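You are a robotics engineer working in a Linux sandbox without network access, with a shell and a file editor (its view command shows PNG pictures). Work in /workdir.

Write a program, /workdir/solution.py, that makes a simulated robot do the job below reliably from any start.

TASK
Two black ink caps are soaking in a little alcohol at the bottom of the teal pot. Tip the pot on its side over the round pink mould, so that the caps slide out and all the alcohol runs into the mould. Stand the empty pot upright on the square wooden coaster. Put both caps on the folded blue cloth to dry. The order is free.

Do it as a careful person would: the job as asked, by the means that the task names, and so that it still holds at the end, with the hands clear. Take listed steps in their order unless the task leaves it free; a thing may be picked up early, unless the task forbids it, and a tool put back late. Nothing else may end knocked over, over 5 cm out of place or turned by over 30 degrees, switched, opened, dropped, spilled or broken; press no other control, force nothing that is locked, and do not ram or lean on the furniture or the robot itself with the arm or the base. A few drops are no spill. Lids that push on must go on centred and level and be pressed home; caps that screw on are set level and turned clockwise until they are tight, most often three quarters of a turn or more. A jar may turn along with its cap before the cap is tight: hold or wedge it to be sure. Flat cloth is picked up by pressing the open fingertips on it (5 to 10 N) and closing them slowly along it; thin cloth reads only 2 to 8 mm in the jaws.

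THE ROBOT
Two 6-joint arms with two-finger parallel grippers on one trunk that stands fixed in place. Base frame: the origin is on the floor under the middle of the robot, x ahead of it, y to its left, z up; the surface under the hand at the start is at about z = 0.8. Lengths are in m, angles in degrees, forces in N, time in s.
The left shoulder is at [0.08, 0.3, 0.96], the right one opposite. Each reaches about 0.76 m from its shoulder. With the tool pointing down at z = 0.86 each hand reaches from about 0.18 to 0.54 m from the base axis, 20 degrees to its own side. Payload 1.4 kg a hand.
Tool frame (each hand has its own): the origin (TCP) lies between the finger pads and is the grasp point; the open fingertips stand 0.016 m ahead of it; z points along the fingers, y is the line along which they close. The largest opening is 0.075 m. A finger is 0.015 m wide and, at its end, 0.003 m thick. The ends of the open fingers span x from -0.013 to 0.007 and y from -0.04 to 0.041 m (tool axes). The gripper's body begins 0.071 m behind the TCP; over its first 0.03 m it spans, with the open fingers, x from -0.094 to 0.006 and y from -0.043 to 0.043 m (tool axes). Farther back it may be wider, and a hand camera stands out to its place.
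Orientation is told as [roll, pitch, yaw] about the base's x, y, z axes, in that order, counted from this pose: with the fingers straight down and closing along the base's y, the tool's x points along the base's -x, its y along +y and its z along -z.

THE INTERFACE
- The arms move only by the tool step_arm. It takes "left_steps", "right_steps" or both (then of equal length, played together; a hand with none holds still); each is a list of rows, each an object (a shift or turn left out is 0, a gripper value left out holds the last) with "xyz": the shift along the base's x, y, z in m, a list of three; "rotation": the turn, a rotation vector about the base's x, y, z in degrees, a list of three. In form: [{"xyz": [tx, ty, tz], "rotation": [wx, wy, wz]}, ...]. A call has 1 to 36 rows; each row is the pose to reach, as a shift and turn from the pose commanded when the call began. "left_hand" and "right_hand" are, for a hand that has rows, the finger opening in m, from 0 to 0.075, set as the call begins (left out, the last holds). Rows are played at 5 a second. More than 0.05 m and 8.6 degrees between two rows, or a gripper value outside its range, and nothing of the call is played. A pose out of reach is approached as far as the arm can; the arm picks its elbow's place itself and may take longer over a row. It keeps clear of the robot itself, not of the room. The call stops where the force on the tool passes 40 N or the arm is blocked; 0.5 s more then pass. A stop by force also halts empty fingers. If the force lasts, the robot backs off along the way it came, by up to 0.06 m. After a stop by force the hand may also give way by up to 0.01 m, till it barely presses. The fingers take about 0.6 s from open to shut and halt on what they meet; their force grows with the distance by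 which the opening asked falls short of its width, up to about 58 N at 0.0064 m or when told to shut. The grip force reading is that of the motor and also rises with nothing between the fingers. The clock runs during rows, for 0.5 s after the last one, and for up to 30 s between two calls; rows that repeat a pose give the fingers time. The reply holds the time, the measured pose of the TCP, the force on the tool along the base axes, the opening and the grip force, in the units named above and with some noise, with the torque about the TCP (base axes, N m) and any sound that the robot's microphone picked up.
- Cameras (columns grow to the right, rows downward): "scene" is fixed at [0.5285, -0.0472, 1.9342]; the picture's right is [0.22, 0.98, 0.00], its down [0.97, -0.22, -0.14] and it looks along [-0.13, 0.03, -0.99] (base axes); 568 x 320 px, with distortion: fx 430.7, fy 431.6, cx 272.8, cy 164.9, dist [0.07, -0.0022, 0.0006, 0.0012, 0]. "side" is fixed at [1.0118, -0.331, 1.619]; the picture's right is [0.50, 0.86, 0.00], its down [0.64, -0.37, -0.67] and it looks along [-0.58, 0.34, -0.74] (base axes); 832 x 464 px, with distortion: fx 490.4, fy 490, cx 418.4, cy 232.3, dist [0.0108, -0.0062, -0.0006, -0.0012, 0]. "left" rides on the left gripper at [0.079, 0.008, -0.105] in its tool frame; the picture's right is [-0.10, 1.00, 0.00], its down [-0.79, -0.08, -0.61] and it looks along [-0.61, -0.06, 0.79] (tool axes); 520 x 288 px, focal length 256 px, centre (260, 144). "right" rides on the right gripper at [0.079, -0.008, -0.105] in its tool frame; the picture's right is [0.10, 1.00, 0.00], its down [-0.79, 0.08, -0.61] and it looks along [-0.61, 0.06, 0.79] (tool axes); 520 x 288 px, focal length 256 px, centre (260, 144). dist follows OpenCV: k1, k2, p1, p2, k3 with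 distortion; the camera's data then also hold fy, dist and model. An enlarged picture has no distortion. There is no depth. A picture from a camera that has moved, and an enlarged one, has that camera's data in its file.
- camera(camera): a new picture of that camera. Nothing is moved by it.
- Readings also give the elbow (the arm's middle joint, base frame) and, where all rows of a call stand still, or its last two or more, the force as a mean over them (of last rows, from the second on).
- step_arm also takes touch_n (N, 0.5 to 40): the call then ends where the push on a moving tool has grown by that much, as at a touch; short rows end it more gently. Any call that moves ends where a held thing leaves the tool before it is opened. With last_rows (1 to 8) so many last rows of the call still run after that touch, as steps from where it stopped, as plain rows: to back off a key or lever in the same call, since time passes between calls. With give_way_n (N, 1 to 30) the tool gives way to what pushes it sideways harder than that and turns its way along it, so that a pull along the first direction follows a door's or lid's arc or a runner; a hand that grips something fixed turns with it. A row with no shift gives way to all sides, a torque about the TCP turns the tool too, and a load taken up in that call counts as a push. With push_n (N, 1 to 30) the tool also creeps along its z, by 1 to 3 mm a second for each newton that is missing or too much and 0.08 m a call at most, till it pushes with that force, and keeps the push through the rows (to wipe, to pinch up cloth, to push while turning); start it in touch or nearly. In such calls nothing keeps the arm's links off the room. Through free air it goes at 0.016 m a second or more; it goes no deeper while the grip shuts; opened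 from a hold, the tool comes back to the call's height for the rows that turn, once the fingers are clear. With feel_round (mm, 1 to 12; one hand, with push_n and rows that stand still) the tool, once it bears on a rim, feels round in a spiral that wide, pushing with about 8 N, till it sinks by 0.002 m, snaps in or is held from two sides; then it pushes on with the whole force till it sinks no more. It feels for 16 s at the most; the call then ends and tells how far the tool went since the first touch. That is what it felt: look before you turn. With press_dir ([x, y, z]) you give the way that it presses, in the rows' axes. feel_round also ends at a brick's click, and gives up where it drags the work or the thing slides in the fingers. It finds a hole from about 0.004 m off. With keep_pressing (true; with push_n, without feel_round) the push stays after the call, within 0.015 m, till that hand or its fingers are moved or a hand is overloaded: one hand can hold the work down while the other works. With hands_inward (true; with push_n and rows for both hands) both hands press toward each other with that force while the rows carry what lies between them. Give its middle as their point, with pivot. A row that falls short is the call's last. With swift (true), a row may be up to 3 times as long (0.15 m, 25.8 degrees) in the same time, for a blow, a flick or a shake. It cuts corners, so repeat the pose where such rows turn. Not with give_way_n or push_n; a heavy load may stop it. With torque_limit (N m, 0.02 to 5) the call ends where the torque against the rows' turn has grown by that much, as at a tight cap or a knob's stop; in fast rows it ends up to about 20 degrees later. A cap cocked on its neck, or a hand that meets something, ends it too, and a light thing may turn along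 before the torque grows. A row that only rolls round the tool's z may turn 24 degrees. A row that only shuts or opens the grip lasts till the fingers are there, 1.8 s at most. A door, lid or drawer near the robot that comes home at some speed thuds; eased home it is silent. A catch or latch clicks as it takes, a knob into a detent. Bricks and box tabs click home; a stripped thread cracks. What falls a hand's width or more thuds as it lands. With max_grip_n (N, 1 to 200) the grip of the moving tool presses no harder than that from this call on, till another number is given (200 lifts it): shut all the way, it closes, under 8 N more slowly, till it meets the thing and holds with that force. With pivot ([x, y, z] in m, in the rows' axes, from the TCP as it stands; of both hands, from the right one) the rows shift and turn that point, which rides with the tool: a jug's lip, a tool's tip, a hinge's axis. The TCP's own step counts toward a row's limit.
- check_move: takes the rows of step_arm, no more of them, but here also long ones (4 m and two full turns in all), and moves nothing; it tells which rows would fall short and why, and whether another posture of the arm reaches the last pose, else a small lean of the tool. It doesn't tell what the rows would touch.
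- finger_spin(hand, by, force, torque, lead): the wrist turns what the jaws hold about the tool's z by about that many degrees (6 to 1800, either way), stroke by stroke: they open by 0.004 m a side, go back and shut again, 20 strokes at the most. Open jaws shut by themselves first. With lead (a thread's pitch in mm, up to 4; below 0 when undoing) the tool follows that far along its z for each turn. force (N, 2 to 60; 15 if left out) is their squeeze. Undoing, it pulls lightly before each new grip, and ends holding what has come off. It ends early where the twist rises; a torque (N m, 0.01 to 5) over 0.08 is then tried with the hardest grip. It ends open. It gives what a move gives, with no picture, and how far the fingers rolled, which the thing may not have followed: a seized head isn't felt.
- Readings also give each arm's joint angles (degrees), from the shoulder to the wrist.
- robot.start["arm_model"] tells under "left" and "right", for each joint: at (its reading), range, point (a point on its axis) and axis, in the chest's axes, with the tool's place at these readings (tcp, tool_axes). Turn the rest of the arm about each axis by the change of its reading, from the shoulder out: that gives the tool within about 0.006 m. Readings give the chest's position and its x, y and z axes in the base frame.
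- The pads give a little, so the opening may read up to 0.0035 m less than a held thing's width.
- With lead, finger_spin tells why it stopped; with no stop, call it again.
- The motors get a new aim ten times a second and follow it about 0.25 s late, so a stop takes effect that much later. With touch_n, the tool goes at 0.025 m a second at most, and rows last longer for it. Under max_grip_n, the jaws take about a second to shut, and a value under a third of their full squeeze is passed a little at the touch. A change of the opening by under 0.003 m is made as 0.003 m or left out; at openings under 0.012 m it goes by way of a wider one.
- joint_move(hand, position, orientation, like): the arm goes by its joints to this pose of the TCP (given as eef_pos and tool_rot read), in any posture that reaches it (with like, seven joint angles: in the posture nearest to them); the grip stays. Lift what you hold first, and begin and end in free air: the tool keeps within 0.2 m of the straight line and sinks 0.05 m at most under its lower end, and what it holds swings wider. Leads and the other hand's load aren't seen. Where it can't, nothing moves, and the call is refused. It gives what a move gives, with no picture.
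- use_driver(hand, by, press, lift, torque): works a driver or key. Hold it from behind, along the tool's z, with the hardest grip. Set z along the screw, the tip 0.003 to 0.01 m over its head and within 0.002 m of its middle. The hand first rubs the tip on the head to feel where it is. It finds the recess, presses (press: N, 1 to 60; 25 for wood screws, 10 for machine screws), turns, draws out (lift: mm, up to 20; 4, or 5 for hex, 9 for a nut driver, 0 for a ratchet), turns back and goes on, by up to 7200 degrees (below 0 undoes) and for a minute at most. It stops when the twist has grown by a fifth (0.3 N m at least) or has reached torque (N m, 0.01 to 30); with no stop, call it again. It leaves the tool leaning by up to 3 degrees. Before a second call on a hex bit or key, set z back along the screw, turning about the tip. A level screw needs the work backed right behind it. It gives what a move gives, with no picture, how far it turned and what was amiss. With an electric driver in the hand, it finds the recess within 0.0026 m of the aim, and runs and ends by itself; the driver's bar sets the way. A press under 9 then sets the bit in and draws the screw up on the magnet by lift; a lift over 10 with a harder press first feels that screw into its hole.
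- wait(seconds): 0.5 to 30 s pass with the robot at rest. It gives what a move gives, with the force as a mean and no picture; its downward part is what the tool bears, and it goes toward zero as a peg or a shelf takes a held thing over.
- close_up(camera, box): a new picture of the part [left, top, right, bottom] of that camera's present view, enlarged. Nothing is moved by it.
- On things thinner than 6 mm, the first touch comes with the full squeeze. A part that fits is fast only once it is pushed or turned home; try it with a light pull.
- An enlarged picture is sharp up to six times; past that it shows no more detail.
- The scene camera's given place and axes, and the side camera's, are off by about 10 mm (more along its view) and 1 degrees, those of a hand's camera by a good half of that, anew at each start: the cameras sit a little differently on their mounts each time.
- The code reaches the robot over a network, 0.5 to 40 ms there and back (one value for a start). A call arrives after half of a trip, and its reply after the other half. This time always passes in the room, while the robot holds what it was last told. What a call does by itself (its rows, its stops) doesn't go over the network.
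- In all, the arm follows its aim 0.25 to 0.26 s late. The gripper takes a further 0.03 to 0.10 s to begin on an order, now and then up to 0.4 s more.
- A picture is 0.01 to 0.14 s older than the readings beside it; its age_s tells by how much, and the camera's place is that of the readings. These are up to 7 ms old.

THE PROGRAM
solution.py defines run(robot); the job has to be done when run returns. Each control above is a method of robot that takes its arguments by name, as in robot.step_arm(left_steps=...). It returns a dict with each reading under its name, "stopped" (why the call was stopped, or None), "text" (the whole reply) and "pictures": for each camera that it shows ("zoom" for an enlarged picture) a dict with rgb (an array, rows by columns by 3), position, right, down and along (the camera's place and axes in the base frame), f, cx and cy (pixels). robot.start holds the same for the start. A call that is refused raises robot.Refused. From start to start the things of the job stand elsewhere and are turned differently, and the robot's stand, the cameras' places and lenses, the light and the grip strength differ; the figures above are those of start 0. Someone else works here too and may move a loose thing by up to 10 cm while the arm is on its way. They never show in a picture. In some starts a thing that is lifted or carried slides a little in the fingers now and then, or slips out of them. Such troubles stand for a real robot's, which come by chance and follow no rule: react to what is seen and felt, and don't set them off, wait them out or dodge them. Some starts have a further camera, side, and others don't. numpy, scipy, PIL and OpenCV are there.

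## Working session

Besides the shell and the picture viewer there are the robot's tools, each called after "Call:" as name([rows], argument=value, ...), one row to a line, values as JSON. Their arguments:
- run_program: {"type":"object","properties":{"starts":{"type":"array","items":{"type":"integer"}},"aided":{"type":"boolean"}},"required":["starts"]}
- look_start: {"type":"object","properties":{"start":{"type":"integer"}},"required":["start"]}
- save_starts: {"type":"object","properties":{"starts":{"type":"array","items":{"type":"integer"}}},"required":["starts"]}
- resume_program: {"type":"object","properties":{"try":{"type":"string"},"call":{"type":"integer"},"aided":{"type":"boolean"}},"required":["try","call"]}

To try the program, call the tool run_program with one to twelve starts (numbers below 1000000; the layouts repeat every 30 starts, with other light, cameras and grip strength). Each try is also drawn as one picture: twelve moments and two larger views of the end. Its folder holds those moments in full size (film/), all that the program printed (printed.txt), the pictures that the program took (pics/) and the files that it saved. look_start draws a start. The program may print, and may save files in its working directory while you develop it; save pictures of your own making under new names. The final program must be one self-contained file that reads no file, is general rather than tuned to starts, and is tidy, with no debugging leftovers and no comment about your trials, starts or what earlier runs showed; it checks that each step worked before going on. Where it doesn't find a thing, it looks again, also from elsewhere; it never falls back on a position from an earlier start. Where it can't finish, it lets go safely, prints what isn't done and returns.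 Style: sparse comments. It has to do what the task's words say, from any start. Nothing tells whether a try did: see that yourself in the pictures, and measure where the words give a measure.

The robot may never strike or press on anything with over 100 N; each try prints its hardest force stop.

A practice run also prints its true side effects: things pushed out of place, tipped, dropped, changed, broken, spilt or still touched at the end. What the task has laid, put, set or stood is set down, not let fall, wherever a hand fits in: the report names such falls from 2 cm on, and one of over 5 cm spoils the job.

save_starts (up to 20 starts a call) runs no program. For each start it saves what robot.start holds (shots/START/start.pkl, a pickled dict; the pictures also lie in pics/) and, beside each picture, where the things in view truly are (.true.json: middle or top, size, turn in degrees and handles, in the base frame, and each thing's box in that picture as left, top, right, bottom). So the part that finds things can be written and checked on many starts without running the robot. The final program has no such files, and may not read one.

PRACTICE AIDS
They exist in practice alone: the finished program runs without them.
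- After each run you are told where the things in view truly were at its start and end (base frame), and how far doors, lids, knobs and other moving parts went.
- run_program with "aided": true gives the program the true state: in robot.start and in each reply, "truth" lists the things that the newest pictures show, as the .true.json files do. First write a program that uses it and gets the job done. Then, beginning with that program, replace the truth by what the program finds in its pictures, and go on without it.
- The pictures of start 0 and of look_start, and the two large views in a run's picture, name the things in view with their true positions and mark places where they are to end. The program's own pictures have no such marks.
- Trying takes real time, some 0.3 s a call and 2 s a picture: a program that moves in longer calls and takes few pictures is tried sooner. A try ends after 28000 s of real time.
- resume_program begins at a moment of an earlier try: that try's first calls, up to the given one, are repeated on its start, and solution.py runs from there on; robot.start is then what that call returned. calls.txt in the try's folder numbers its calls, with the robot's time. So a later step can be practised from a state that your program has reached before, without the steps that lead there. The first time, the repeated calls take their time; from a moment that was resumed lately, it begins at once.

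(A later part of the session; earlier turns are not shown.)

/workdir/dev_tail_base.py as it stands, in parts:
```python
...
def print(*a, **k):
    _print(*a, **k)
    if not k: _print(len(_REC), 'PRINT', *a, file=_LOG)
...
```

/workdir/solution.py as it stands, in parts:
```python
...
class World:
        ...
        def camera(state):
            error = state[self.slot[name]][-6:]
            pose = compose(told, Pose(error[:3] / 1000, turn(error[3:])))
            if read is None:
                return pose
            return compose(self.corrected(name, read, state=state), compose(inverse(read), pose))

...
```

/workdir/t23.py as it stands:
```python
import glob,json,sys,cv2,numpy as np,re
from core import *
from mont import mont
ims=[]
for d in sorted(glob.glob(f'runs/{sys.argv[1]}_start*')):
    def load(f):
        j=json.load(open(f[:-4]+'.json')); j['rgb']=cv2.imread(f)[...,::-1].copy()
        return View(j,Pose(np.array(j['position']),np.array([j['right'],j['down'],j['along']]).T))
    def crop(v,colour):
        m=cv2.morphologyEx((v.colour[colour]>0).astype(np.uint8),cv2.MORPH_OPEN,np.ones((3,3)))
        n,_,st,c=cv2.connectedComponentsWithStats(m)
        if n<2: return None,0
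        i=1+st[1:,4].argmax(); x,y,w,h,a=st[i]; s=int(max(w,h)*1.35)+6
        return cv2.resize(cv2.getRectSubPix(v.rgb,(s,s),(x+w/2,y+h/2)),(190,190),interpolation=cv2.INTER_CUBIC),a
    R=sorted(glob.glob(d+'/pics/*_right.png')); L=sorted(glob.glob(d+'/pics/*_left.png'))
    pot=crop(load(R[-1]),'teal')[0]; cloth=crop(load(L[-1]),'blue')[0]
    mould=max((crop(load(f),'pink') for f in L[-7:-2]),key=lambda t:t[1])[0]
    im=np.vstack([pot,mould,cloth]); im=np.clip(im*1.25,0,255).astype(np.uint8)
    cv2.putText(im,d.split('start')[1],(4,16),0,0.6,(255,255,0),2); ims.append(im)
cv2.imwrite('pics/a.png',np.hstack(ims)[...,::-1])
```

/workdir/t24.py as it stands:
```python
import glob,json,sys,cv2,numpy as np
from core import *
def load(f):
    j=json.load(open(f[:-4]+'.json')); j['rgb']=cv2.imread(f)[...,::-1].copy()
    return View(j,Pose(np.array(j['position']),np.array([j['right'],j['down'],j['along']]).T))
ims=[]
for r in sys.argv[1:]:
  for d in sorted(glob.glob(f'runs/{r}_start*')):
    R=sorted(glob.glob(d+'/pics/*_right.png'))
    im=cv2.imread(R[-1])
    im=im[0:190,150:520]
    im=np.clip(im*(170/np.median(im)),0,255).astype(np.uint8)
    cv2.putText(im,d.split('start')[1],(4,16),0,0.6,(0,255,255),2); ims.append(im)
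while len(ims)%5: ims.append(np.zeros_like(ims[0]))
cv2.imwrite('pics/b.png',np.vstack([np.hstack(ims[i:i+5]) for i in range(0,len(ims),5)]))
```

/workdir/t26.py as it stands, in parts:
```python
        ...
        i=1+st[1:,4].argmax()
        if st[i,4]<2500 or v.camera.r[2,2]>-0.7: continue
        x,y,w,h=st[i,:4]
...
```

Call:
run_program(starts=[120,121,122,123,124,125,126,127,128,129])

```text
start 120: the program ran to its end; ended at 428 s after 275 calls; force stops 0; side effects: none; picture: runs/024_start120/film.png
truly, at the start (base frame, m): tool pot middle [0.53, -0.05, 0.837], turned -90.0 degrees; coaster mould middle [0.466, 0.088, 0.807], turned -92.0 degrees; wooden coaster middle [0.565, -0.3, 0.806], turned 6.0 degrees; ink bottle cap middle [0.53, -0.063, 0.821], turned -90.0 degrees; folded cleaning cloth middle [0.468, 0.376, 0.81], turned -128.0 degrees; ink bottle cap middle [0.665, -0.346, 0.873], turned -86.0 degrees; white ink bottle middle [0.665, -0.346, 0.843], turned -86.0 degrees; mixing cup middle [0.665, 0.37, 0.833], turned -94.0 degrees; ink bottle cap middle [0.661, -0.401, 0.873], turned -71.0 degrees; teal ink bottle middle [0.661, -0.401, 0.843], turned -71.0 degrees; ink bottle cap middle [0.661, -0.458, 0.873], turned -70.0 degrees; blue ink bottle middle [0.661, -0.458, 0.843], turned -70.0 degrees; mixing cup middle [0.675, 0.455, 0.833], turned -108.0 degrees; ink bottle cap middle [0.663, -0.519, 0.873], turned -89.0 degrees; purple ink bottle middle [0.663, -0.519, 0.843], turned -89.0 degrees; red ink bottle middle [0.747, -0.373, 0.843], turned -89.0 degrees
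truly, at the end (base frame, m): tool pot middle [0.567, -0.297, 0.849], turned -118.0 degrees; coaster mould middle [0.466, 0.088, 0.807], turned -92.0 degrees; wooden coaster middle [0.565, -0.3, 0.806], turned 6.0 degrees; ink bottle cap middle [0.478, 0.386, 0.829], turned -139.0 degrees; folded cleaning cloth middle [0.468, 0.376, 0.81], turned -128.0 degrees; ink bottle cap middle [0.448, 0.344, 0.829], turned 155.0 degrees; ink bottle cap middle [0.661, -0.458, 0.873], turned -70.0 degrees; ink bottle cap middle [0.661, -0.401, 0.873], turned -71.0 degrees; ink bottle cap middle [0.663, -0.519, 0.873], turned -89.0 degrees; mixing cup middle [0.665, 0.37, 0.833], turned -94.0 degrees; blue ink bottle middle [0.661, -0.458, 0.843], turned -70.0 degrees; mixing cup middle [0.675, 0.455, 0.833], turned -108.0 degrees; teal ink bottle middle [0.661, -0.401, 0.843], turned -71.0 degrees; ink bottle cap middle [0.665, -0.346, 0.873], turned -86.0 degrees; ink bottle cap middle [0.662, -0.576, 0.873], turned -106.0 degrees; purple ink bottle middle [0.663, -0.519, 0.843], turned -89.0 degrees
truly, parts that move: drive socket turns from 0 (shut) to 360 (open) degrees: 0 at the start, 0 to 0 on the way, 0 at the end; turner switch turns from -12 (shut) to 12 (open) degrees: -12 at the start, -12 to -12 on the way, -12 at the end
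Done.

start 121: the program ran to its end; ended at 409 s after 261 calls; force stops 0; side effects: none; picture: runs/024_start121/film.png
truly, at the start (base frame, m): tool pot middle [0.43, -0.05, 0.837], turned -90.0 degrees; coaster mould middle [0.411, 0.06, 0.807], turned -178.0 degrees; wooden coaster middle [0.444, -0.211, 0.806], turned 172.0 degrees; ink bottle cap middle [0.43, -0.063, 0.821], turned -90.0 degrees; folded cleaning cloth middle [0.38, 0.387, 0.81], turned -47.0 degrees; ink bottle cap middle [0.565, -0.346, 0.873], turned -86.0 degrees; white ink bottle middle [0.565, -0.346, 0.843], turned -86.0 degrees; mixing cup middle [0.565, 0.37, 0.833], turned -94.0 degrees; ink bottle cap middle [0.561, -0.401, 0.873], turned -71.0 degrees; teal ink bottle middle [0.561, -0.401, 0.843], turned -71.0 degrees; ink bottle cap middle [0.561, -0.458, 0.873], turned -70.0 degrees; blue ink bottle middle [0.561, -0.458, 0.843], turned -70.0 degrees; mixing cup middle [0.575, 0.455, 0.833], turned -108.0 degrees; red ink bottle middle [0.647, -0.373, 0.843], turned -89.0 degrees; ink bottle cap middle [0.563, -0.519, 0.873], turned -89.0 degrees; ink bottle cap middle [0.646, -0.429, 0.873], turned -69.0 degrees
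truly, at the end (base frame, m): tool pot middle [0.446, -0.207, 0.849], turned -104.0 degrees; coaster mould middle [0.411, 0.06, 0.807], turned -178.0 degrees; wooden coaster middle [0.444, -0.211, 0.806], turned 172.0 degrees; ink bottle cap middle [0.38, 0.353, 0.829], turned -127.0 degrees; folded cleaning cloth middle [0.38, 0.387, 0.81], turned -47.0 degrees; ink bottle cap middle [0.376, 0.409, 0.829], turned -60.0 degrees; ink bottle cap middle [0.561, -0.458, 0.873], turned -70.0 degrees; ink bottle cap middle [0.561, -0.401, 0.873], turned -71.0 degrees; ink bottle cap middle [0.563, -0.519, 0.873], turned -89.0 degrees; blue ink bottle middle [0.561, -0.458, 0.843], turned -70.0 degrees; ink bottle cap middle [0.565, -0.346, 0.873], turned -86.0 degrees; teal ink bottle middle [0.561, -0.401, 0.843], turned -71.0 degrees; ink bottle cap middle [0.562, -0.576, 0.873], turned -106.0 degrees; purple ink bottle middle [0.563, -0.519, 0.843], turned -89.0 degrees; mixing cup middle [0.575, 0.455, 0.833], turned -108.0 degrees; mixing cup middle [0.565, 0.37, 0.833], turned -94.0 degrees
truly, parts that move: drive socket turns from 0 (shut) to 360 (open) degrees: 0 at the start, 0 to 0 on the way, 0 at the end; turner switch turns from -12 (shut) to 12 (open) degrees: -12 at the start, -12 to -12 on the way, -12 at the end
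Done.

start 122: the program ran to its end; ended at 412 s after 266 calls; force stops 0; side effects: none; picture: runs/024_start122/film.png
truly, at the start (base frame, m): tool pot middle [0.48, -0.05, 0.837], turned -90.0 degrees; coaster mould middle [0.403, 0.089, 0.807], turned -5.0 degrees; wooden coaster middle [0.483, -0.204, 0.806], turned -1.0 degrees; folded cleaning cloth middle [0.407, 0.316, 0.81], turned -1.0 degrees; ink bottle cap middle [0.48, -0.037, 0.821], turned -90.0 degrees; ink bottle cap middle [0.615, -0.346, 0.873], turned -86.0 degrees; white ink bottle middle [0.615, -0.346, 0.843], turned -86.0 degrees; mixing cup middle [0.615, 0.37, 0.833], turned -94.0 degrees; ink bottle cap middle [0.611, -0.401, 0.873], turned -71.0 degrees; teal ink bottle middle [0.611, -0.401, 0.843], turned -71.0 degrees; ink bottle cap middle [0.611, -0.458, 0.873], turned -70.0 degrees; blue ink bottle middle [0.611, -0.458, 0.843], turned -70.0 degrees; mixing cup middle [0.625, 0.455, 0.833], turned -108.0 degrees; ink bottle cap middle [0.613, -0.519, 0.873], turned -89.0 degrees; purple ink bottle middle [0.613, -0.519, 0.843], turned -89.0 degrees; red ink bottle middle [0.697, -0.373, 0.843], turned -89.0 degrees
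truly, at the end (base frame, m): tool pot middle [0.491, -0.199, 0.849], turned -109.0 degrees; coaster mould middle [0.403, 0.089, 0.807], turned -5.0 degrees; wooden coaster middle [0.483, -0.204, 0.806], turned -1.0 degrees; ink bottle cap middle [0.403, 0.335, 0.829], turned 114.0 degrees; folded cleaning cloth middle [0.407, 0.316, 0.81], turned -1.0 degrees; ink bottle cap middle [0.401, 0.284, 0.829], turned -170.0 degrees; ink bottle cap middle [0.611, -0.458, 0.873], turned -70.0 degrees; ink bottle cap middle [0.611, -0.401, 0.873], turned -71.0 degrees; ink bottle cap middle [0.613, -0.519, 0.873], turned -89.0 degrees; blue ink bottle middle [0.611, -0.458, 0.843], turned -70.0 degrees; ink bottle cap middle [0.615, -0.346, 0.873], turned -86.0 degrees; teal ink bottle middle [0.611, -0.401, 0.843], turned -71.0 degrees; ink bottle cap middle [0.612, -0.576, 0.873], turned -106.0 degrees; purple ink bottle middle [0.613, -0.519, 0.843], turned -89.0 degrees; white ink bottle middle [0.615, -0.346, 0.843], turned -86.0 degrees; mixing cup middle [0.615, 0.37, 0.833], turned -94.0 degrees
truly, parts that move: drive socket turns from 0 (shut) to 360 (open) degrees: 0 at the start, 0 to 0 on the way, 0 at the end; turner switch turns from -12 (shut) to 12 (open) degrees: -12 at the start, -12 to -12 on the way, -12 at the end
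Done.

start 123: the program ran to its end; ended at 416 s after 272 calls; force stops 0; side effects: none; picture: runs/024_start123/film.png
truly, at the start (base frame, m): tool pot middle [0.53, -0.1, 0.837], turned -90.0 degrees; coaster mould middle [0.46, 0.006, 0.807], turned -3.0 degrees; wooden coaster middle [0.475, -0.245, 0.806], turned 103.0 degrees; ink bottle cap middle [0.53, -0.113, 0.821], turned -90.0 degrees; folded cleaning cloth middle [0.477, 0.246, 0.81], turned 14.0 degrees; ink bottle cap middle [0.53, -0.087, 0.821], turned -90.0 degrees; mixing cup middle [0.665, 0.32, 0.833], turned -94.0 degrees; ink bottle cap middle [0.665, -0.396, 0.873], turned -86.0 degrees; white ink bottle middle [0.665, -0.396, 0.843], turned -86.0 degrees; ink bottle cap middle [0.661, -0.451, 0.873], turned -71.0 degrees; mixing cup middle [0.675, 0.405, 0.833], turned -108.0 degrees; teal ink bottle middle [0.661, -0.451, 0.843], turned -71.0 degrees; ink bottle cap middle [0.661, -0.508, 0.873], turned -70.0 degrees; blue ink bottle middle [0.661, -0.508, 0.843], turned -70.0 degrees; red ink bottle middle [0.747, -0.423, 0.843], turned -89.0 degrees; ink bottle cap middle [0.663, -0.569, 0.873], turned -89.0 degrees
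truly, at the end (base frame, m): tool pot middle [0.479, -0.242, 0.849], turned -119.0 degrees; coaster mould middle [0.462, 0.007, 0.807], turned -4.0 degrees; wooden coaster middle [0.475, -0.245, 0.806], turned 103.0 degrees; ink bottle cap middle [0.476, 0.216, 0.829], turned -67.0 degrees; folded cleaning cloth middle [0.477, 0.246, 0.81], turned 14.0 degrees; ink bottle cap middle [0.467, 0.271, 0.829], turned -158.0 degrees; ink bottle cap middle [0.661, -0.451, 0.873], turned -71.0 degrees; ink bottle cap middle [0.661, -0.508, 0.873], turned -70.0 degrees; ink bottle cap middle [0.665, -0.396, 0.873], turned -86.0 degrees; teal ink bottle middle [0.661, -0.451, 0.843], turned -71.0 degrees; blue ink bottle middle [0.661, -0.508, 0.843], turned -70.0 degrees; white ink bottle middle [0.665, -0.396, 0.843], turned -86.0 degrees; ink bottle cap middle [0.663, -0.569, 0.873], turned -89.0 degrees; purple ink bottle middle [0.663, -0.569, 0.843], turned -89.0 degrees; mixing cup middle [0.675, 0.405, 0.833], turned -108.0 degrees; ink bottle cap middle [0.662, -0.626, 0.873], turned -106.0 degrees
truly, parts that move: drive socket turns from 0 (shut) to 360 (open) degrees: 0 at the start, 0 to 0 on the way, 0 at the end; turner switch turns from -12 (shut) to 12 (open) degrees: -12 at the start, -12 to -12 on the way, -12 at the end
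Done.

start 124: the program ran to its end; ended at 408 s after 258 calls; force stops 0; side effects: none; picture: runs/024_start124/film.png
truly, at the start (base frame, m): tool pot middle [0.43, -0.05, 0.837], turned -90.0 degrees; coaster mould middle [0.385, 0.065, 0.807], turned -16.0 degrees; wooden coaster middle [0.382, -0.251, 0.806], turned -168.0 degrees; folded cleaning cloth middle [0.354, 0.322, 0.81], turned -49.0 degrees; ink bottle cap middle [0.565, -0.346, 0.873], turned -86.0 degrees; white ink bottle middle [0.565, -0.346, 0.843], turned -86.0 degrees; mixing cup middle [0.565, 0.37, 0.833], turned -94.0 degrees; ink bottle cap middle [0.561, -0.401, 0.873], turned -71.0 degrees; teal ink bottle middle [0.561, -0.401, 0.843], turned -71.0 degrees; ink bottle cap middle [0.561, -0.458, 0.873], turned -70.0 degrees; blue ink bottle middle [0.561, -0.458, 0.843], turned -70.0 degrees; mixing cup middle [0.575, 0.455, 0.833], turned -108.0 degrees; red ink bottle middle [0.647, -0.373, 0.843], turned -89.0 degrees; ink bottle cap middle [0.563, -0.519, 0.873], turned -89.0 degrees; ink bottle cap middle [0.646, -0.429, 0.873], turned -69.0 degrees; purple ink bottle middle [0.563, -0.519, 0.843], turned -89.0 degrees
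truly, at the end (base frame, m): tool pot middle [0.385, -0.249, 0.849], turned -145.0 degrees; coaster mould middle [0.381, 0.067, 0.807], turned -16.0 degrees; wooden coaster middle [0.382, -0.251, 0.806], turned -168.0 degrees; ink bottle cap middle [0.356, 0.344, 0.829], turned 142.0 degrees; folded cleaning cloth middle [0.354, 0.322, 0.81], turned -49.0 degrees; ink bottle cap middle [0.363, 0.288, 0.829], turned -118.0 degrees; ink bottle cap middle [0.561, -0.458, 0.873], turned -70.0 degrees; ink bottle cap middle [0.561, -0.401, 0.873], turned -71.0 degrees; ink bottle cap middle [0.563, -0.519, 0.873], turned -89.0 degrees; blue ink bottle middle [0.561, -0.458, 0.843], turned -70.0 degrees; ink bottle cap middle [0.565, -0.346, 0.873], turned -86.0 degrees; teal ink bottle middle [0.561, -0.401, 0.843], turned -71.0 degrees; ink bottle cap middle [0.562, -0.576, 0.873], turned -106.0 degrees; purple ink bottle middle [0.563, -0.519, 0.843], turned -89.0 degrees; white ink bottle middle [0.565, -0.346, 0.843], turned -86.0 degrees; mixing cup middle [0.575, 0.455, 0.833], turned -108.0 degrees
truly, parts that move: drive socket turns from 0 (shut) to 360 (open) degrees: 0 at the start, 0 to 0 on the way, 0 at the end; turner switch turns from -12 (shut) to 12 (open) degrees: -12 at the start, -12 to -12 on the way, -12 at the end
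Done.

start 125: the program ran to its end; ended at 433 s after 270 calls; force stops 0; side effects: none; picture: runs/024_start125/film.png
truly, at the start (base frame, m): tool pot middle [0.48, -0.1, 0.837], turned -90.0 degrees; coaster mould middle [0.48, 0.012, 0.807], turned 105.0 degrees; wooden coaster middle [0.415, -0.238, 0.806], turned -13.0 degrees; folded cleaning cloth middle [0.381, 0.33, 0.81], turned 95.0 degrees; mixing cup middle [0.615, 0.32, 0.833], turned -94.0 degrees; ink bottle cap middle [0.615, -0.396, 0.873], turned -86.0 degrees; white ink bottle middle [0.615, -0.396, 0.843], turned -86.0 degrees; mixing cup middle [0.625, 0.405, 0.833], turned -108.0 degrees; ink bottle cap middle [0.611, -0.451, 0.873], turned -71.0 degrees; teal ink bottle middle [0.611, -0.451, 0.843], turned -71.0 degrees; ink bottle cap middle [0.611, -0.508, 0.873], turned -70.0 degrees; blue ink bottle middle [0.611, -0.508, 0.843], turned -70.0 degrees; red ink bottle middle [0.697, -0.423, 0.843], turned -89.0 degrees; ink bottle cap middle [0.613, -0.569, 0.873], turned -89.0 degrees; ink bottle cap middle [0.696, -0.479, 0.873], turned -69.0 degrees; sponge middle [0.62, 0.56, 0.816]
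truly, at the end (base frame, m): tool pot middle [0.425, -0.238, 0.849], turned -125.0 degrees; coaster mould middle [0.48, 0.012, 0.807], turned 105.0 degrees; wooden coaster middle [0.415, -0.238, 0.806], turned -13.0 degrees; ink bottle cap middle [0.386, 0.298, 0.829], turned 140.0 degrees; folded cleaning cloth middle [0.381, 0.33, 0.81], turned 95.0 degrees; ink bottle cap middle [0.378, 0.353, 0.829], turned 82.0 degrees; ink bottle cap middle [0.611, -0.451, 0.873], turned -71.0 degrees; ink bottle cap middle [0.611, -0.508, 0.873], turned -70.0 degrees; ink bottle cap middle [0.615, -0.396, 0.873], turned -86.0 degrees; teal ink bottle middle [0.611, -0.451, 0.843], turned -71.0 degrees; blue ink bottle middle [0.611, -0.508, 0.843], turned -70.0 degrees; white ink bottle middle [0.615, -0.396, 0.843], turned -86.0 degrees; ink bottle cap middle [0.613, -0.569, 0.873], turned -89.0 degrees; mixing cup middle [0.625, 0.405, 0.833], turned -108.0 degrees; purple ink bottle middle [0.613, -0.569, 0.843], turned -89.0 degrees; ink bottle cap middle [0.612, -0.626, 0.873], turned -106.0 degrees
truly, parts that move: drive socket turns from 0 (shut) to 360 (open) degrees: 0 at the start, 0 to 0 on the way, 0 at the end; turner switch turns from -12 (shut) to 12 (open) degrees: -12 at the start, -12 to -12 on the way, -12 at the end
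Done.

start 126: the program ran to its end; ended at 429 s after 267 calls; force stops 0; side effects: none; picture: runs/024_start126/film.png
truly, at the start (base frame, m): tool pot middle [0.48, -0.1, 0.837], turned -90.0 degrees; coaster mould middle [0.463, 0.071, 0.807], turned -155.0 degrees; wooden coaster middle [0.432, -0.258, 0.806], turned 20.0 degrees; ink bottle cap middle [0.48, -0.113, 0.821], turned -90.0 degrees; folded cleaning cloth middle [0.409, 0.272, 0.81], turned 179.0 degrees; ink bottle cap middle [0.48, -0.087, 0.821], turned -90.0 degrees; mixing cup middle [0.615, 0.32, 0.833], turned -94.0 degrees; ink bottle cap middle [0.615, -0.396, 0.873], turned -86.0 degrees; white ink bottle middle [0.615, -0.396, 0.843], turned -86.0 degrees; mixing cup middle [0.625, 0.405, 0.833], turned -108.0 degrees; ink bottle cap middle [0.611, -0.451, 0.873], turned -71.0 degrees; teal ink bottle middle [0.611, -0.451, 0.843], turned -71.0 degrees; ink bottle cap middle [0.611, -0.508, 0.873], turned -70.0 degrees; blue ink bottle middle [0.611, -0.508, 0.843], turned -70.0 degrees; red ink bottle middle [0.697, -0.423, 0.843], turned -89.0 degrees; ink bottle cap middle [0.613, -0.569, 0.873], turned -89.0 degrees
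truly, at the end (base frame, m): tool pot middle [0.435, -0.257, 0.849], turned -82.0 degrees; coaster mould middle [0.463, 0.071, 0.807], turned -155.0 degrees; wooden coaster middle [0.432, -0.258, 0.806], turned 20.0 degrees; ink bottle cap middle [0.418, 0.233, 0.829], turned 62.0 degrees; folded cleaning cloth middle [0.409, 0.272, 0.81], turned 178.0 degrees; ink bottle cap middle [0.404, 0.29, 0.829], turned 71.0 degrees; ink bottle cap middle [0.611, -0.451, 0.873], turned -71.0 degrees; ink bottle cap middle [0.611, -0.508, 0.873], turned -70.0 degrees; ink bottle cap middle [0.615, -0.396, 0.873], turned -86.0 degrees; teal ink bottle middle [0.611, -0.451, 0.843], turned -71.0 degrees; blue ink bottle middle [0.611, -0.508, 0.843], turned -70.0 degrees; white ink bottle middle [0.615, -0.396, 0.843], turned -86.0 degrees; ink bottle cap middle [0.613, -0.569, 0.873], turned -89.0 degrees; purple ink bottle middle [0.613, -0.569, 0.843], turned -89.0 degrees; mixing cup middle [0.625, 0.405, 0.833], turned -108.0 degrees; ink bottle cap middle [0.612, -0.626, 0.873], turned -106.0 degrees
truly, parts that move: drive socket turns from 0 (shut) to 360 (open) degrees: 0 at the start, 0 to 0 on the way, 0 at the end; turner switch turns from -12 (shut) to 12 (open) degrees: -12 at the start, -12 to -12 on the way, -12 at the end
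Done.

start 127: the program ran to its end; ended at 420 s after 269 calls; force stops 0; side effects: none; picture: runs/024_start127/film.png
truly, at the start (base frame, m): tool pot middle [0.53, -0.05, 0.837], turned -90.0 degrees; coaster mould middle [0.517, 0.076, 0.807], turned 117.0 degrees; wooden coaster middle [0.53, -0.189, 0.806], turned 72.0 degrees; ink bottle cap middle [0.53, -0.063, 0.821], turned -90.0 degrees; folded cleaning cloth middle [0.459, 0.399, 0.81], turned -13.0 degrees; ink bottle cap middle [0.53, -0.037, 0.821], turned -90.0 degrees; ink bottle cap middle [0.665, -0.346, 0.873], turned -86.0 degrees; white ink bottle middle [0.665, -0.346, 0.843], turned -86.0 degrees; mixing cup middle [0.665, 0.37, 0.833], turned -94.0 degrees; ink bottle cap middle [0.661, -0.401, 0.873], turned -71.0 degrees; teal ink bottle middle [0.661, -0.401, 0.843], turned -71.0 degrees; ink bottle cap middle [0.661, -0.458, 0.873], turned -70.0 degrees; blue ink bottle middle [0.661, -0.458, 0.843], turned -70.0 degrees; mixing cup middle [0.675, 0.455, 0.833], turned -108.0 degrees; ink bottle cap middle [0.663, -0.519, 0.873], turned -89.0 degrees; purple ink bottle middle [0.663, -0.519, 0.843], turned -89.0 degrees
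truly, at the end (base frame, m): tool pot middle [0.529, -0.186, 0.849], turned -105.0 degrees; coaster mould middle [0.516, 0.077, 0.807], turned 117.0 degrees; wooden coaster middle [0.53, -0.189, 0.806], turned 72.0 degrees; ink bottle cap middle [0.461, 0.369, 0.829], turned -12.0 degrees; folded cleaning cloth middle [0.459, 0.399, 0.81], turned -13.0 degrees; ink bottle cap middle [0.472, 0.425, 0.837], turned -7.0 degrees; ink bottle cap middle [0.661, -0.458, 0.873], turned -70.0 degrees; ink bottle cap middle [0.661, -0.401, 0.873], turned -71.0 degrees; mixing cup middle [0.665, 0.37, 0.833], turned -94.0 degrees; ink bottle cap middle [0.663, -0.519, 0.873], turned -89.0 degrees; mixing cup middle [0.675, 0.455, 0.833], turned -108.0 degrees; blue ink bottle middle [0.661, -0.458, 0.843], turned -70.0 degrees; teal ink bottle middle [0.661, -0.401, 0.843], turned -71.0 degrees; ink bottle cap middle [0.665, -0.346, 0.873], turned -86.0 degrees; ink bottle cap middle [0.662, -0.576, 0.873], turned -106.0 degrees; purple ink bottle middle [0.663, -0.519, 0.843], turned -89.0 degrees
truly, parts that move: drive socket turns from 0 (shut) to 360 (open) degrees: 0 at the start, 0 to 0 on the way, 0 at the end; turner switch turns from -12 (shut) to 12 (open) degrees: -12 at the start, -12 to -12 on the way, -12 at the end
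Done.

start 128: the program ran to its end; ended at 426 s after 282 calls; force stops 0; side effects: none; picture: runs/024_start128/film.png
truly, at the start (base frame, m): tool pot middle [0.53, -0.05, 0.837], turned -90.0 degrees; coaster mould middle [0.439, 0.124, 0.807], turned 11.0 degrees; wooden coaster middle [0.515, -0.288, 0.806], turned 54.0 degrees; folded cleaning cloth middle [0.48, 0.376, 0.81], turned 113.0 degrees; ink bottle cap middle [0.53, -0.037, 0.821], turned -90.0 degrees; ink bottle cap middle [0.665, -0.346, 0.873], turned -86.0 degrees; white ink bottle middle [0.665, -0.346, 0.843], turned -86.0 degrees; ink bottle cap middle [0.661, -0.401, 0.873], turned -71.0 degrees; mixing cup middle [0.665, 0.37, 0.833], turned -94.0 degrees; teal ink bottle middle [0.661, -0.401, 0.843], turned -71.0 degrees; ink bottle cap middle [0.661, -0.458, 0.873], turned -70.0 degrees; blue ink bottle middle [0.661, -0.458, 0.843], turned -70.0 degrees; mixing cup middle [0.675, 0.455, 0.833], turned -108.0 degrees; ink bottle cap middle [0.663, -0.519, 0.873], turned -89.0 degrees; purple ink bottle middle [0.663, -0.519, 0.843], turned -89.0 degrees; red ink bottle middle [0.747, -0.373, 0.843], turned -89.0 degrees
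truly, at the end (base frame, m): tool pot middle [0.519, -0.283, 0.849], turned -125.0 degrees; coaster mould middle [0.438, 0.126, 0.807], turned 11.0 degrees; wooden coaster middle [0.515, -0.288, 0.806], turned 54.0 degrees; ink bottle cap middle [0.473, 0.402, 0.829], turned -125.0 degrees; folded cleaning cloth middle [0.48, 0.376, 0.81], turned 113.0 degrees; ink bottle cap middle [0.462, 0.342, 0.829], turned 30.0 degrees; ink bottle cap middle [0.661, -0.458, 0.873], turned -70.0 degrees; ink bottle cap middle [0.661, -0.401, 0.873], turned -71.0 degrees; ink bottle cap middle [0.663, -0.519, 0.873], turned -89.0 degrees; blue ink bottle middle [0.661, -0.458, 0.843], turned -70.0 degrees; ink bottle cap middle [0.665, -0.346, 0.873], turned -86.0 degrees; teal ink bottle middle [0.661, -0.401, 0.843], turned -71.0 degrees; purple ink bottle middle [0.663, -0.519, 0.843], turned -89.0 degrees; ink bottle cap middle [0.662, -0.576, 0.873], turned -106.0 degrees; white ink bottle middle [0.665, -0.346, 0.843], turned -86.0 degrees; pink ink bottle middle [0.662, -0.576, 0.843], turned -106.0 degrees
truly, parts that move: drive socket turns from 0 (shut) to 360 (open) degrees: 0 at the start, 0 to 0 on the way, 0 at the end; turner switch turns from -12 (shut) to 12 (open) degrees: -12 at the start, -12 to -12 on the way, -12 at the end
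Done.

start 129: the program ran to its end; ended at 431 s after 270 calls; force stops 0; side effects: none; picture: runs/024_start129/film.png
truly, at the start (base frame, m): tool pot middle [0.53, -0.1, 0.837], turned -90.0 degrees; coaster mould middle [0.453, 0.027, 0.807], turned 163.0 degrees; wooden coaster middle [0.456, -0.22, 0.806], turned 153.0 degrees; ink bottle cap middle [0.53, -0.113, 0.821], turned -90.0 degrees; folded cleaning cloth middle [0.45, 0.259, 0.81], turned 103.0 degrees; ink bottle cap middle [0.53, -0.087, 0.821], turned -90.0 degrees; mixing cup middle [0.665, 0.32, 0.833], turned -94.0 degrees; ink bottle cap middle [0.665, -0.396, 0.873], turned -86.0 degrees; white ink bottle middle [0.665, -0.396, 0.843], turned -86.0 degrees; mixing cup middle [0.675, 0.405, 0.833], turned -108.0 degrees; ink bottle cap middle [0.661, -0.451, 0.873], turned -71.0 degrees; teal ink bottle middle [0.661, -0.451, 0.843], turned -71.0 degrees; ink bottle cap middle [0.661, -0.508, 0.873], turned -70.0 degrees; blue ink bottle middle [0.661, -0.508, 0.843], turned -70.0 degrees; red ink bottle middle [0.747, -0.423, 0.843], turned -89.0 degrees; ink bottle cap middle [0.663, -0.569, 0.873], turned -89.0 degrees
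truly, at the end (base frame, m): tool pot middle [0.459, -0.218, 0.849], turned -111.0 degrees; coaster mould middle [0.453, 0.027, 0.807], turned 163.0 degrees; wooden coaster middle [0.456, -0.22, 0.806], turned 153.0 degrees; ink bottle cap middle [0.445, 0.228, 0.829], turned 43.0 degrees; folded cleaning cloth middle [0.45, 0.259, 0.81], turned 103.0 degrees; ink bottle cap middle [0.445, 0.282, 0.829], turned 80.0 degrees; ink bottle cap middle [0.661, -0.451, 0.873], turned -71.0 degrees; ink bottle cap middle [0.661, -0.508, 0.873], turned -70.0 degrees; ink bottle cap middle [0.665, -0.396, 0.873], turned -86.0 degrees; teal ink bottle middle [0.661, -0.451, 0.843], turned -71.0 degrees; mixing cup middle [0.675, 0.405, 0.833], turned -108.0 degrees; blue ink bottle middle [0.661, -0.508, 0.843], turned -70.0 degrees; ink bottle cap middle [0.663, -0.569, 0.873], turned -89.0 degrees; white ink bottle middle [0.665, -0.396, 0.843], turned -86.0 degrees; mixing cup middle [0.665, 0.32, 0.833], turned -94.0 degrees; sponge middle [0.67, 0.56, 0.816]
truly, parts that move: drive socket turns from 0 (shut) to 360 (open) degrees: 0 at the start, 0 to 0 on the way, 0 at the end; turner switch turns from -12 (shut) to 12 (open) degrees: -12 at the start, -12 to -12 on the way, -12 at the end
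Done.
```

```bash
cd /workdir && for d in runs/024_start*; do echo "$d: $(cat $d/printed.txt | tr '\n' ' ') $(grep -c camera $d/calls.txt) pics $(grep -c wait $d/calls.txt) waits"; done; python3 t23.py 024; python3 t24.py 024; python3 - <<'E'
import cv2,numpy as np
a=cv2.imread('/workdir/pics/a.png'); b=cv2.imread('/workdir/pics/b.png')
b=cv2.resize(b,(a.shape[1],int(b.shape[0]*a.shape[1]/b.shape[1])))
cv2.imwrite('/workdir/pics/c.png',np.vstack([a,b]))
E
sed -i 's/st\[i,4\]<2500/st[i,4]<1500/' t26.py; python3 t26.py 024; cmp solution.py final_v19.py && cmp solution.py runs/024_start129/solution.py && echo same
```

```text
runs/024_start120: Done.  76 pics 40 waits
runs/024_start121: Done.  76 pics 40 waits
runs/024_start122: Done.  76 pics 40 waits
runs/024_start123: Done.  76 pics 40 waits
runs/024_start124: Done.  76 pics 40 waits
runs/024_start125: Done.  76 pics 40 waits
runs/024_start126: Done.  76 pics 40 waits
runs/024_start127: Done.  76 pics 40 waits
runs/024_start128: Done.  76 pics 40 waits
runs/024_start129: Done.  76 pics 40 waits
same
```

View /workdir/pics/c.png

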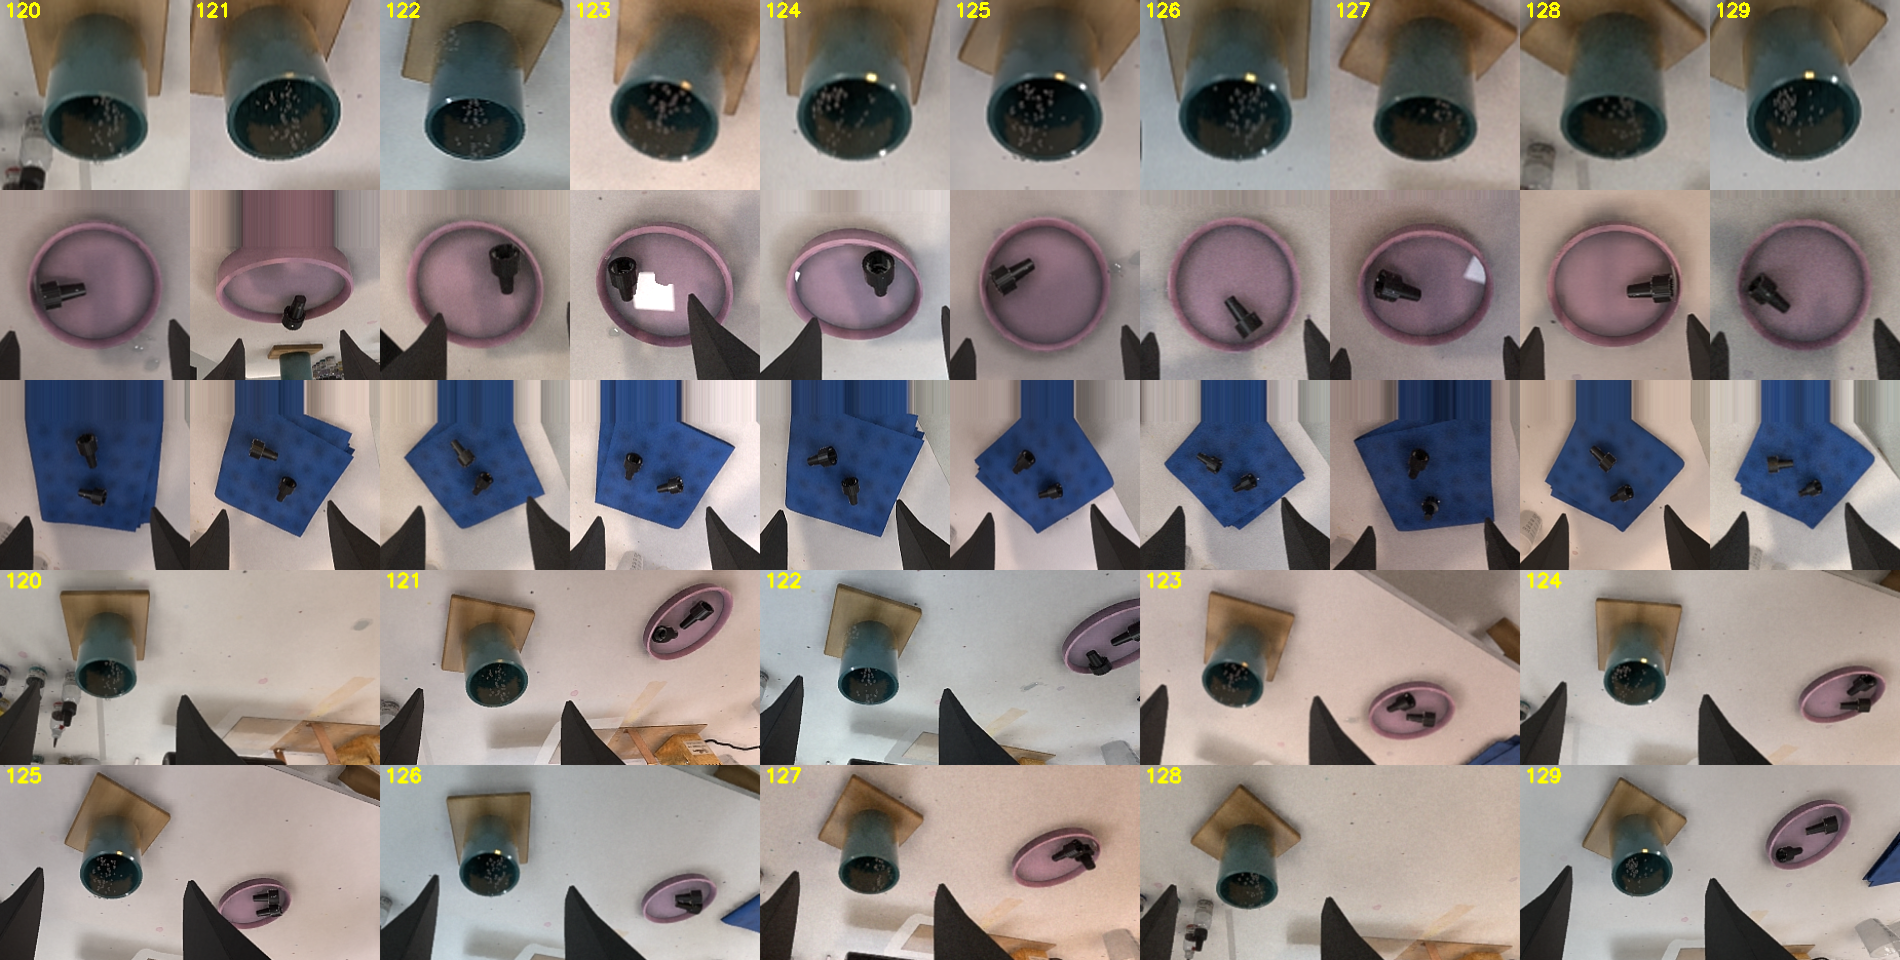

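View /workdir/pics/b.png

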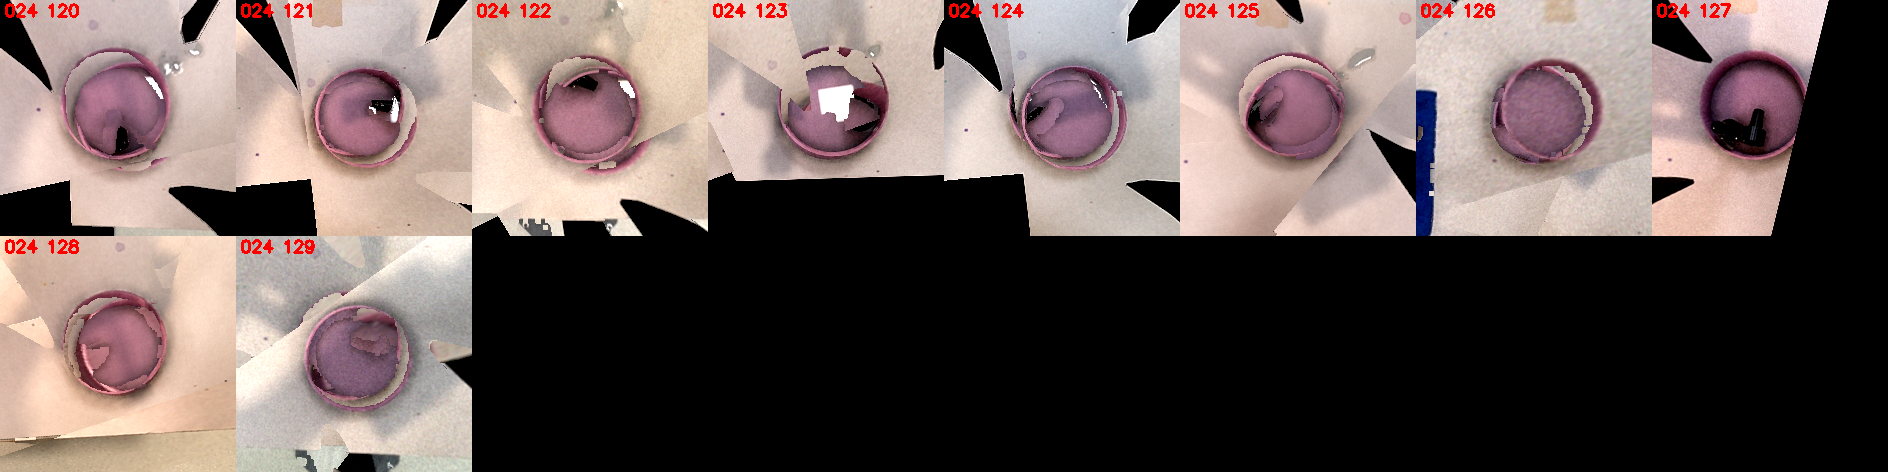

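```bash
cd /workdir && sed -n 78,122p runs/024_start120/calls.txt | tr '\n' ';'; echo; cat > look_only.py <<'E'
import cv2, numpy as np
TARGET = np.array([0.466 + 0.02, 0.088 - 0.03, 0.82])
def run(robot):
    for cam in ('left', 'side', 'scene'):
        p = robot.camera(camera=cam)['pictures'][cam]
        d = TARGET - np.array(p['position']); z = d @ p['along']
        u, v = p['cx'] + p['f'] * (d @ p['right']) / z, p['cy'] + p['f'] * (d @ p['down']) / z
        s = 0.11 * p['f'] / z; h, w = p['rgb'].shape[:2]
        o = robot.close_up(camera=cam, box=[int(max(u - s, 0)), int(max(v - .62 * s, 0)), int(min(u + s, w)), int(min(v + .62 * s, h))])
        cv2.imwrite(f'z_all_{cam}.jpg', o['pictures']['zoom']['rgb'][..., ::-1])
    cv2.imwrite('z_all_right.jpg', robot.camera(camera='right')['pictures']['right']['rgb'][..., ::-1])
    print(robot.start['right_eef_pos'], robot.start['right_tool_rot'])
E
cp look_only.py solution.py
```

```text
78 122.7 s wait;79 122.7 s camera;80 123.1 s camera;81 123.3 s camera;82 123.5 s camera;83 125.0 s step_arm;84 126.1 s step_arm;85 127.9 s step_arm;86 129.6 s step_arm;87 130.7 s wait;88 130.7 s camera;89 131.1 s camera;90 131.3 s camera;91 131.5 s camera;92 132.9 s step_arm;93 134.0 s step_arm;94 135.8 s step_arm;95 137.5 s step_arm;96 138.6 s wait;97 138.6 s camera;98 138.7 s camera;99 138.9 s camera;100 139.0 s camera;101 140.6 s step_arm;102 141.7 s step_arm;103 144.0 s step_arm;104 145.2 s step_arm;105 146.3 s step_arm;106 148.5 s step_arm;107 149.5 s wait;108 149.5 s camera;109 151.6 s step_arm;110 153.6 s step_arm;111 154.6 s wait;112 154.7 s camera;113 157.1 s step_arm;114 159.5 s step_arm;115 160.5 s wait;116 160.6 s camera;117 163.0 s step_arm;118 165.0 s step_arm;119 166.0 s wait;120 166.0 s camera;121 168.1 s step_arm;122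 169.8 s step_arm;
```

Call:
resume_program(try="024_start120", call=108, aided=true)

```text
start 120: the program ran to its end; ended at 150 s after 7 calls; force stops 0; side effects: tool pot tipped; tool pot is still touched; picture: runs/025_start120/film.png
truly, at the start (base frame, m): tool pot middle [0.53, -0.05, 0.837], turned -90.0 degrees; coaster mould middle [0.466, 0.088, 0.807], turned -92.0 degrees; wooden coaster middle [0.565, -0.3, 0.806], turned 6.0 degrees; ink bottle cap middle [0.53, -0.063, 0.821], turned -90.0 degrees; folded cleaning cloth middle [0.468, 0.376, 0.81], turned -128.0 degrees; ink bottle cap middle [0.665, -0.346, 0.873], turned -86.0 degrees; white ink bottle middle [0.665, -0.346, 0.843], turned -86.0 degrees; mixing cup middle [0.665, 0.37, 0.833], turned -94.0 degrees; ink bottle cap middle [0.661, -0.401, 0.873], turned -71.0 degrees; teal ink bottle middle [0.661, -0.401, 0.843], turned -71.0 degrees; ink bottle cap middle [0.661, -0.458, 0.873], turned -70.0 degrees; blue ink bottle middle [0.661, -0.458, 0.843], turned -70.0 degrees; mixing cup middle [0.675, 0.455, 0.833], turned -108.0 degrees; ink bottle cap middle [0.663, -0.519, 0.873], turned -89.0 degrees; purple ink bottle middle [0.663, -0.519, 0.843], turned -89.0 degrees; red ink bottle middle [0.747, -0.373, 0.843], turned -89.0 degrees
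truly, at the end (base frame, m): tool pot middle [0.508, 0.04, 0.853], turned 17.0 degrees; coaster mould middle [0.466, 0.088, 0.807], turned -92.0 degrees; wooden coaster middle [0.565, -0.3, 0.806], turned 6.0 degrees; ink bottle cap middle [0.524, 0.042, 0.835], turned 41.0 degrees; folded cleaning cloth middle [0.468, 0.376, 0.81], turned -128.0 degrees; turner arm middle [0.8, 0.045, 0.896], turned 90.0 degrees; cup turner middle [0.799, 0.133, 0.869], turned -90.0 degrees; black tumbler middle [0.8, -0.065, 0.895], turned 90.0 degrees; drive socket middle [0.8, 0.203, 0.896], turned to 0.0 degrees (shut 0.0, open 360.0); mixing cup middle [0.665, 0.37, 0.833], turned -94.0 degrees; parchment sheet middle [0.815, -0.111, 0.801], its own corners [[0.652, 0.072, 0.8], [0.674, -0.312, 0.805], [0.979, -0.294, 0.805], [0.956, 0.09, 0.8]], 100% lying open; turner switch middle [0.8, 0.254, 0.941], turned to -12.0 degrees (shut -12.0, open 12.0); mixing cup middle [0.675, 0.455, 0.833], turned -108.0 degrees; ink bottle cap middle [0.665, -0.346, 0.873], turned -86.0 degrees; white ink bottle middle [0.665, -0.346, 0.843], turned -86.0 degrees
truly, parts that move: drive socket turns from 0 (shut) to 360 (open) degrees: 0 at the start, 0 to 0 on the way, 0 at the end; turner switch turns from -12 (shut) to 12 (open) degrees: -12 at the start, -12 to -12 on the way, -12 at the end
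[0.4942, 0.056, 0.8641] [-25.0, 6.2, 115.6]
```

Call:
resume_program(try="024_start120", call=109, aided=true)

```text
start 120: the program ran to its end; ended at 152 s after 7 calls; force stops 0; side effects: tool pot tipped; tool pot is still touched; ink yellow/cap does not stay where it was left; ink red/cap does not stay where it was left; picture: runs/026_start120/film.png
truly, at the start (base frame, m): tool pot middle [0.53, -0.05, 0.837], turned -90.0 degrees; coaster mould middle [0.466, 0.088, 0.807], turned -92.0 degrees; wooden coaster middle [0.565, -0.3, 0.806], turned 6.0 degrees; ink bottle cap middle [0.53, -0.063, 0.821], turned -90.0 degrees; folded cleaning cloth middle [0.468, 0.376, 0.81], turned -128.0 degrees; ink bottle cap middle [0.665, -0.346, 0.873], turned -86.0 degrees; white ink bottle middle [0.665, -0.346, 0.843], turned -86.0 degrees; mixing cup middle [0.665, 0.37, 0.833], turned -94.0 degrees; ink bottle cap middle [0.661, -0.401, 0.873], turned -71.0 degrees; teal ink bottle middle [0.661, -0.401, 0.843], turned -71.0 degrees; ink bottle cap middle [0.661, -0.458, 0.873], turned -70.0 degrees; blue ink bottle middle [0.661, -0.458, 0.843], turned -70.0 degrees; mixing cup middle [0.675, 0.455, 0.833], turned -108.0 degrees; ink bottle cap middle [0.663, -0.519, 0.873], turned -89.0 degrees; purple ink bottle middle [0.663, -0.519, 0.843], turned -89.0 degrees; red ink bottle middle [0.747, -0.373, 0.843], turned -89.0 degrees
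truly, at the end (base frame, m): tool pot middle [0.507, 0.043, 0.853], turned 24.0 degrees; coaster mould middle [0.466, 0.088, 0.807], turned -92.0 degrees; wooden coaster middle [0.565, -0.3, 0.806], turned 6.0 degrees; ink bottle cap middle [0.525, 0.044, 0.836], turned 46.0 degrees; folded cleaning cloth middle [0.468, 0.376, 0.81], turned -128.0 degrees; ink bottle cap middle [0.509, 0.03, 0.832], turned 37.0 degrees; turner arm middle [0.8, 0.045, 0.896], turned 90.0 degrees; cup turner middle [0.799, 0.133, 0.869], turned -90.0 degrees; drive socket middle [0.8, 0.203, 0.896], turned to 0.0 degrees (shut 0.0, open 360.0); black tumbler middle [0.8, -0.065, 0.895], turned 90.0 degrees; mixing cup middle [0.665, 0.37, 0.833], turned -94.0 degrees; parchment sheet middle [0.815, -0.111, 0.801], its own corners [[0.652, 0.072, 0.8], [0.674, -0.312, 0.805], [0.979, -0.294, 0.805], [0.956, 0.09, 0.8]], 100% lying open; turner switch middle [0.8, 0.254, 0.941], turned to -12.0 degrees (shut -12.0, open 12.0); mixing cup middle [0.675, 0.455, 0.833], turned -108.0 degrees; ink bottle cap middle [0.665, -0.346, 0.873], turned -86.0 degrees; white ink bottle middle [0.665, -0.346, 0.843], turned -86.0 degrees
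truly, parts that move: drive socket turns from 0 (shut) to 360 (open) degrees: 0 at the start, 0 to 0 on the way, 0 at the end; turner switch turns from -12 (shut) to 12 (open) degrees: -12 at the start, -12 to -12 on the way, -12 at the end
[0.4928, 0.0595, 0.8624] [-27.2, 11.9, 115.4]
```

Call:
resume_program(try="024_start120", call=110, aided=true)

```text
start 120: the program ran to its end; ended at 154 s after 7 calls; force stops 0; side effects: tool pot tipped; tool pot is still touched; picture: runs/027_start120/film.png
truly, at the start (base frame, m): tool pot middle [0.53, -0.05, 0.837], turned -90.0 degrees; coaster mould middle [0.466, 0.088, 0.807], turned -92.0 degrees; wooden coaster middle [0.565, -0.3, 0.806], turned 6.0 degrees; ink bottle cap middle [0.53, -0.063, 0.821], turned -90.0 degrees; folded cleaning cloth middle [0.468, 0.376, 0.81], turned -128.0 degrees; ink bottle cap middle [0.665, -0.346, 0.873], turned -86.0 degrees; white ink bottle middle [0.665, -0.346, 0.843], turned -86.0 degrees; mixing cup middle [0.665, 0.37, 0.833], turned -94.0 degrees; ink bottle cap middle [0.661, -0.401, 0.873], turned -71.0 degrees; teal ink bottle middle [0.661, -0.401, 0.843], turned -71.0 degrees; ink bottle cap middle [0.661, -0.458, 0.873], turned -70.0 degrees; blue ink bottle middle [0.661, -0.458, 0.843], turned -70.0 degrees; mixing cup middle [0.675, 0.455, 0.833], turned -108.0 degrees; ink bottle cap middle [0.663, -0.519, 0.873], turned -89.0 degrees; purple ink bottle middle [0.663, -0.519, 0.843], turned -89.0 degrees; red ink bottle middle [0.747, -0.373, 0.843], turned -89.0 degrees
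truly, at the end (base frame, m): tool pot middle [0.504, 0.043, 0.853], turned 34.0 degrees; coaster mould middle [0.466, 0.088, 0.807], turned -92.0 degrees; wooden coaster middle [0.565, -0.3, 0.806], turned 6.0 degrees; folded cleaning cloth middle [0.468, 0.376, 0.81], turned -128.0 degrees; ink bottle cap middle [0.507, 0.027, 0.834], turned 45.0 degrees; turner arm middle [0.8, 0.045, 0.896], turned 90.0 degrees; cup turner middle [0.799, 0.133, 0.869], turned -90.0 degrees; black tumbler middle [0.8, -0.065, 0.895], turned 90.0 degrees; drive socket middle [0.8, 0.203, 0.896], turned to 0.0 degrees (shut 0.0, open 360.0); mixing cup middle [0.665, 0.37, 0.833], turned -94.0 degrees; parchment sheet middle [0.815, -0.111, 0.801], its own corners [[0.652, 0.072, 0.8], [0.674, -0.312, 0.805], [0.979, -0.294, 0.805], [0.956, 0.09, 0.8]], 100% lying open; turner switch middle [0.8, 0.254, 0.941], turned to -12.0 degrees (shut -12.0, open 12.0); mixing cup middle [0.675, 0.455, 0.833], turned -108.0 degrees; ink bottle cap middle [0.665, -0.346, 0.873], turned -86.0 degrees; white ink bottle middle [0.665, -0.346, 0.843], turned -86.0 degrees
truly, parts that move: drive socket turns from 0 (shut) to 360 (open) degrees: 0 at the start, 0 to 0 on the way, 0 at the end; turner switch turns from -12 (shut) to 12 (open) degrees: -12 at the start, -12 to -12 on the way, -12 at the end
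[0.4893, 0.0596, 0.8608] [-28.6, 19.1, 115.3]
```

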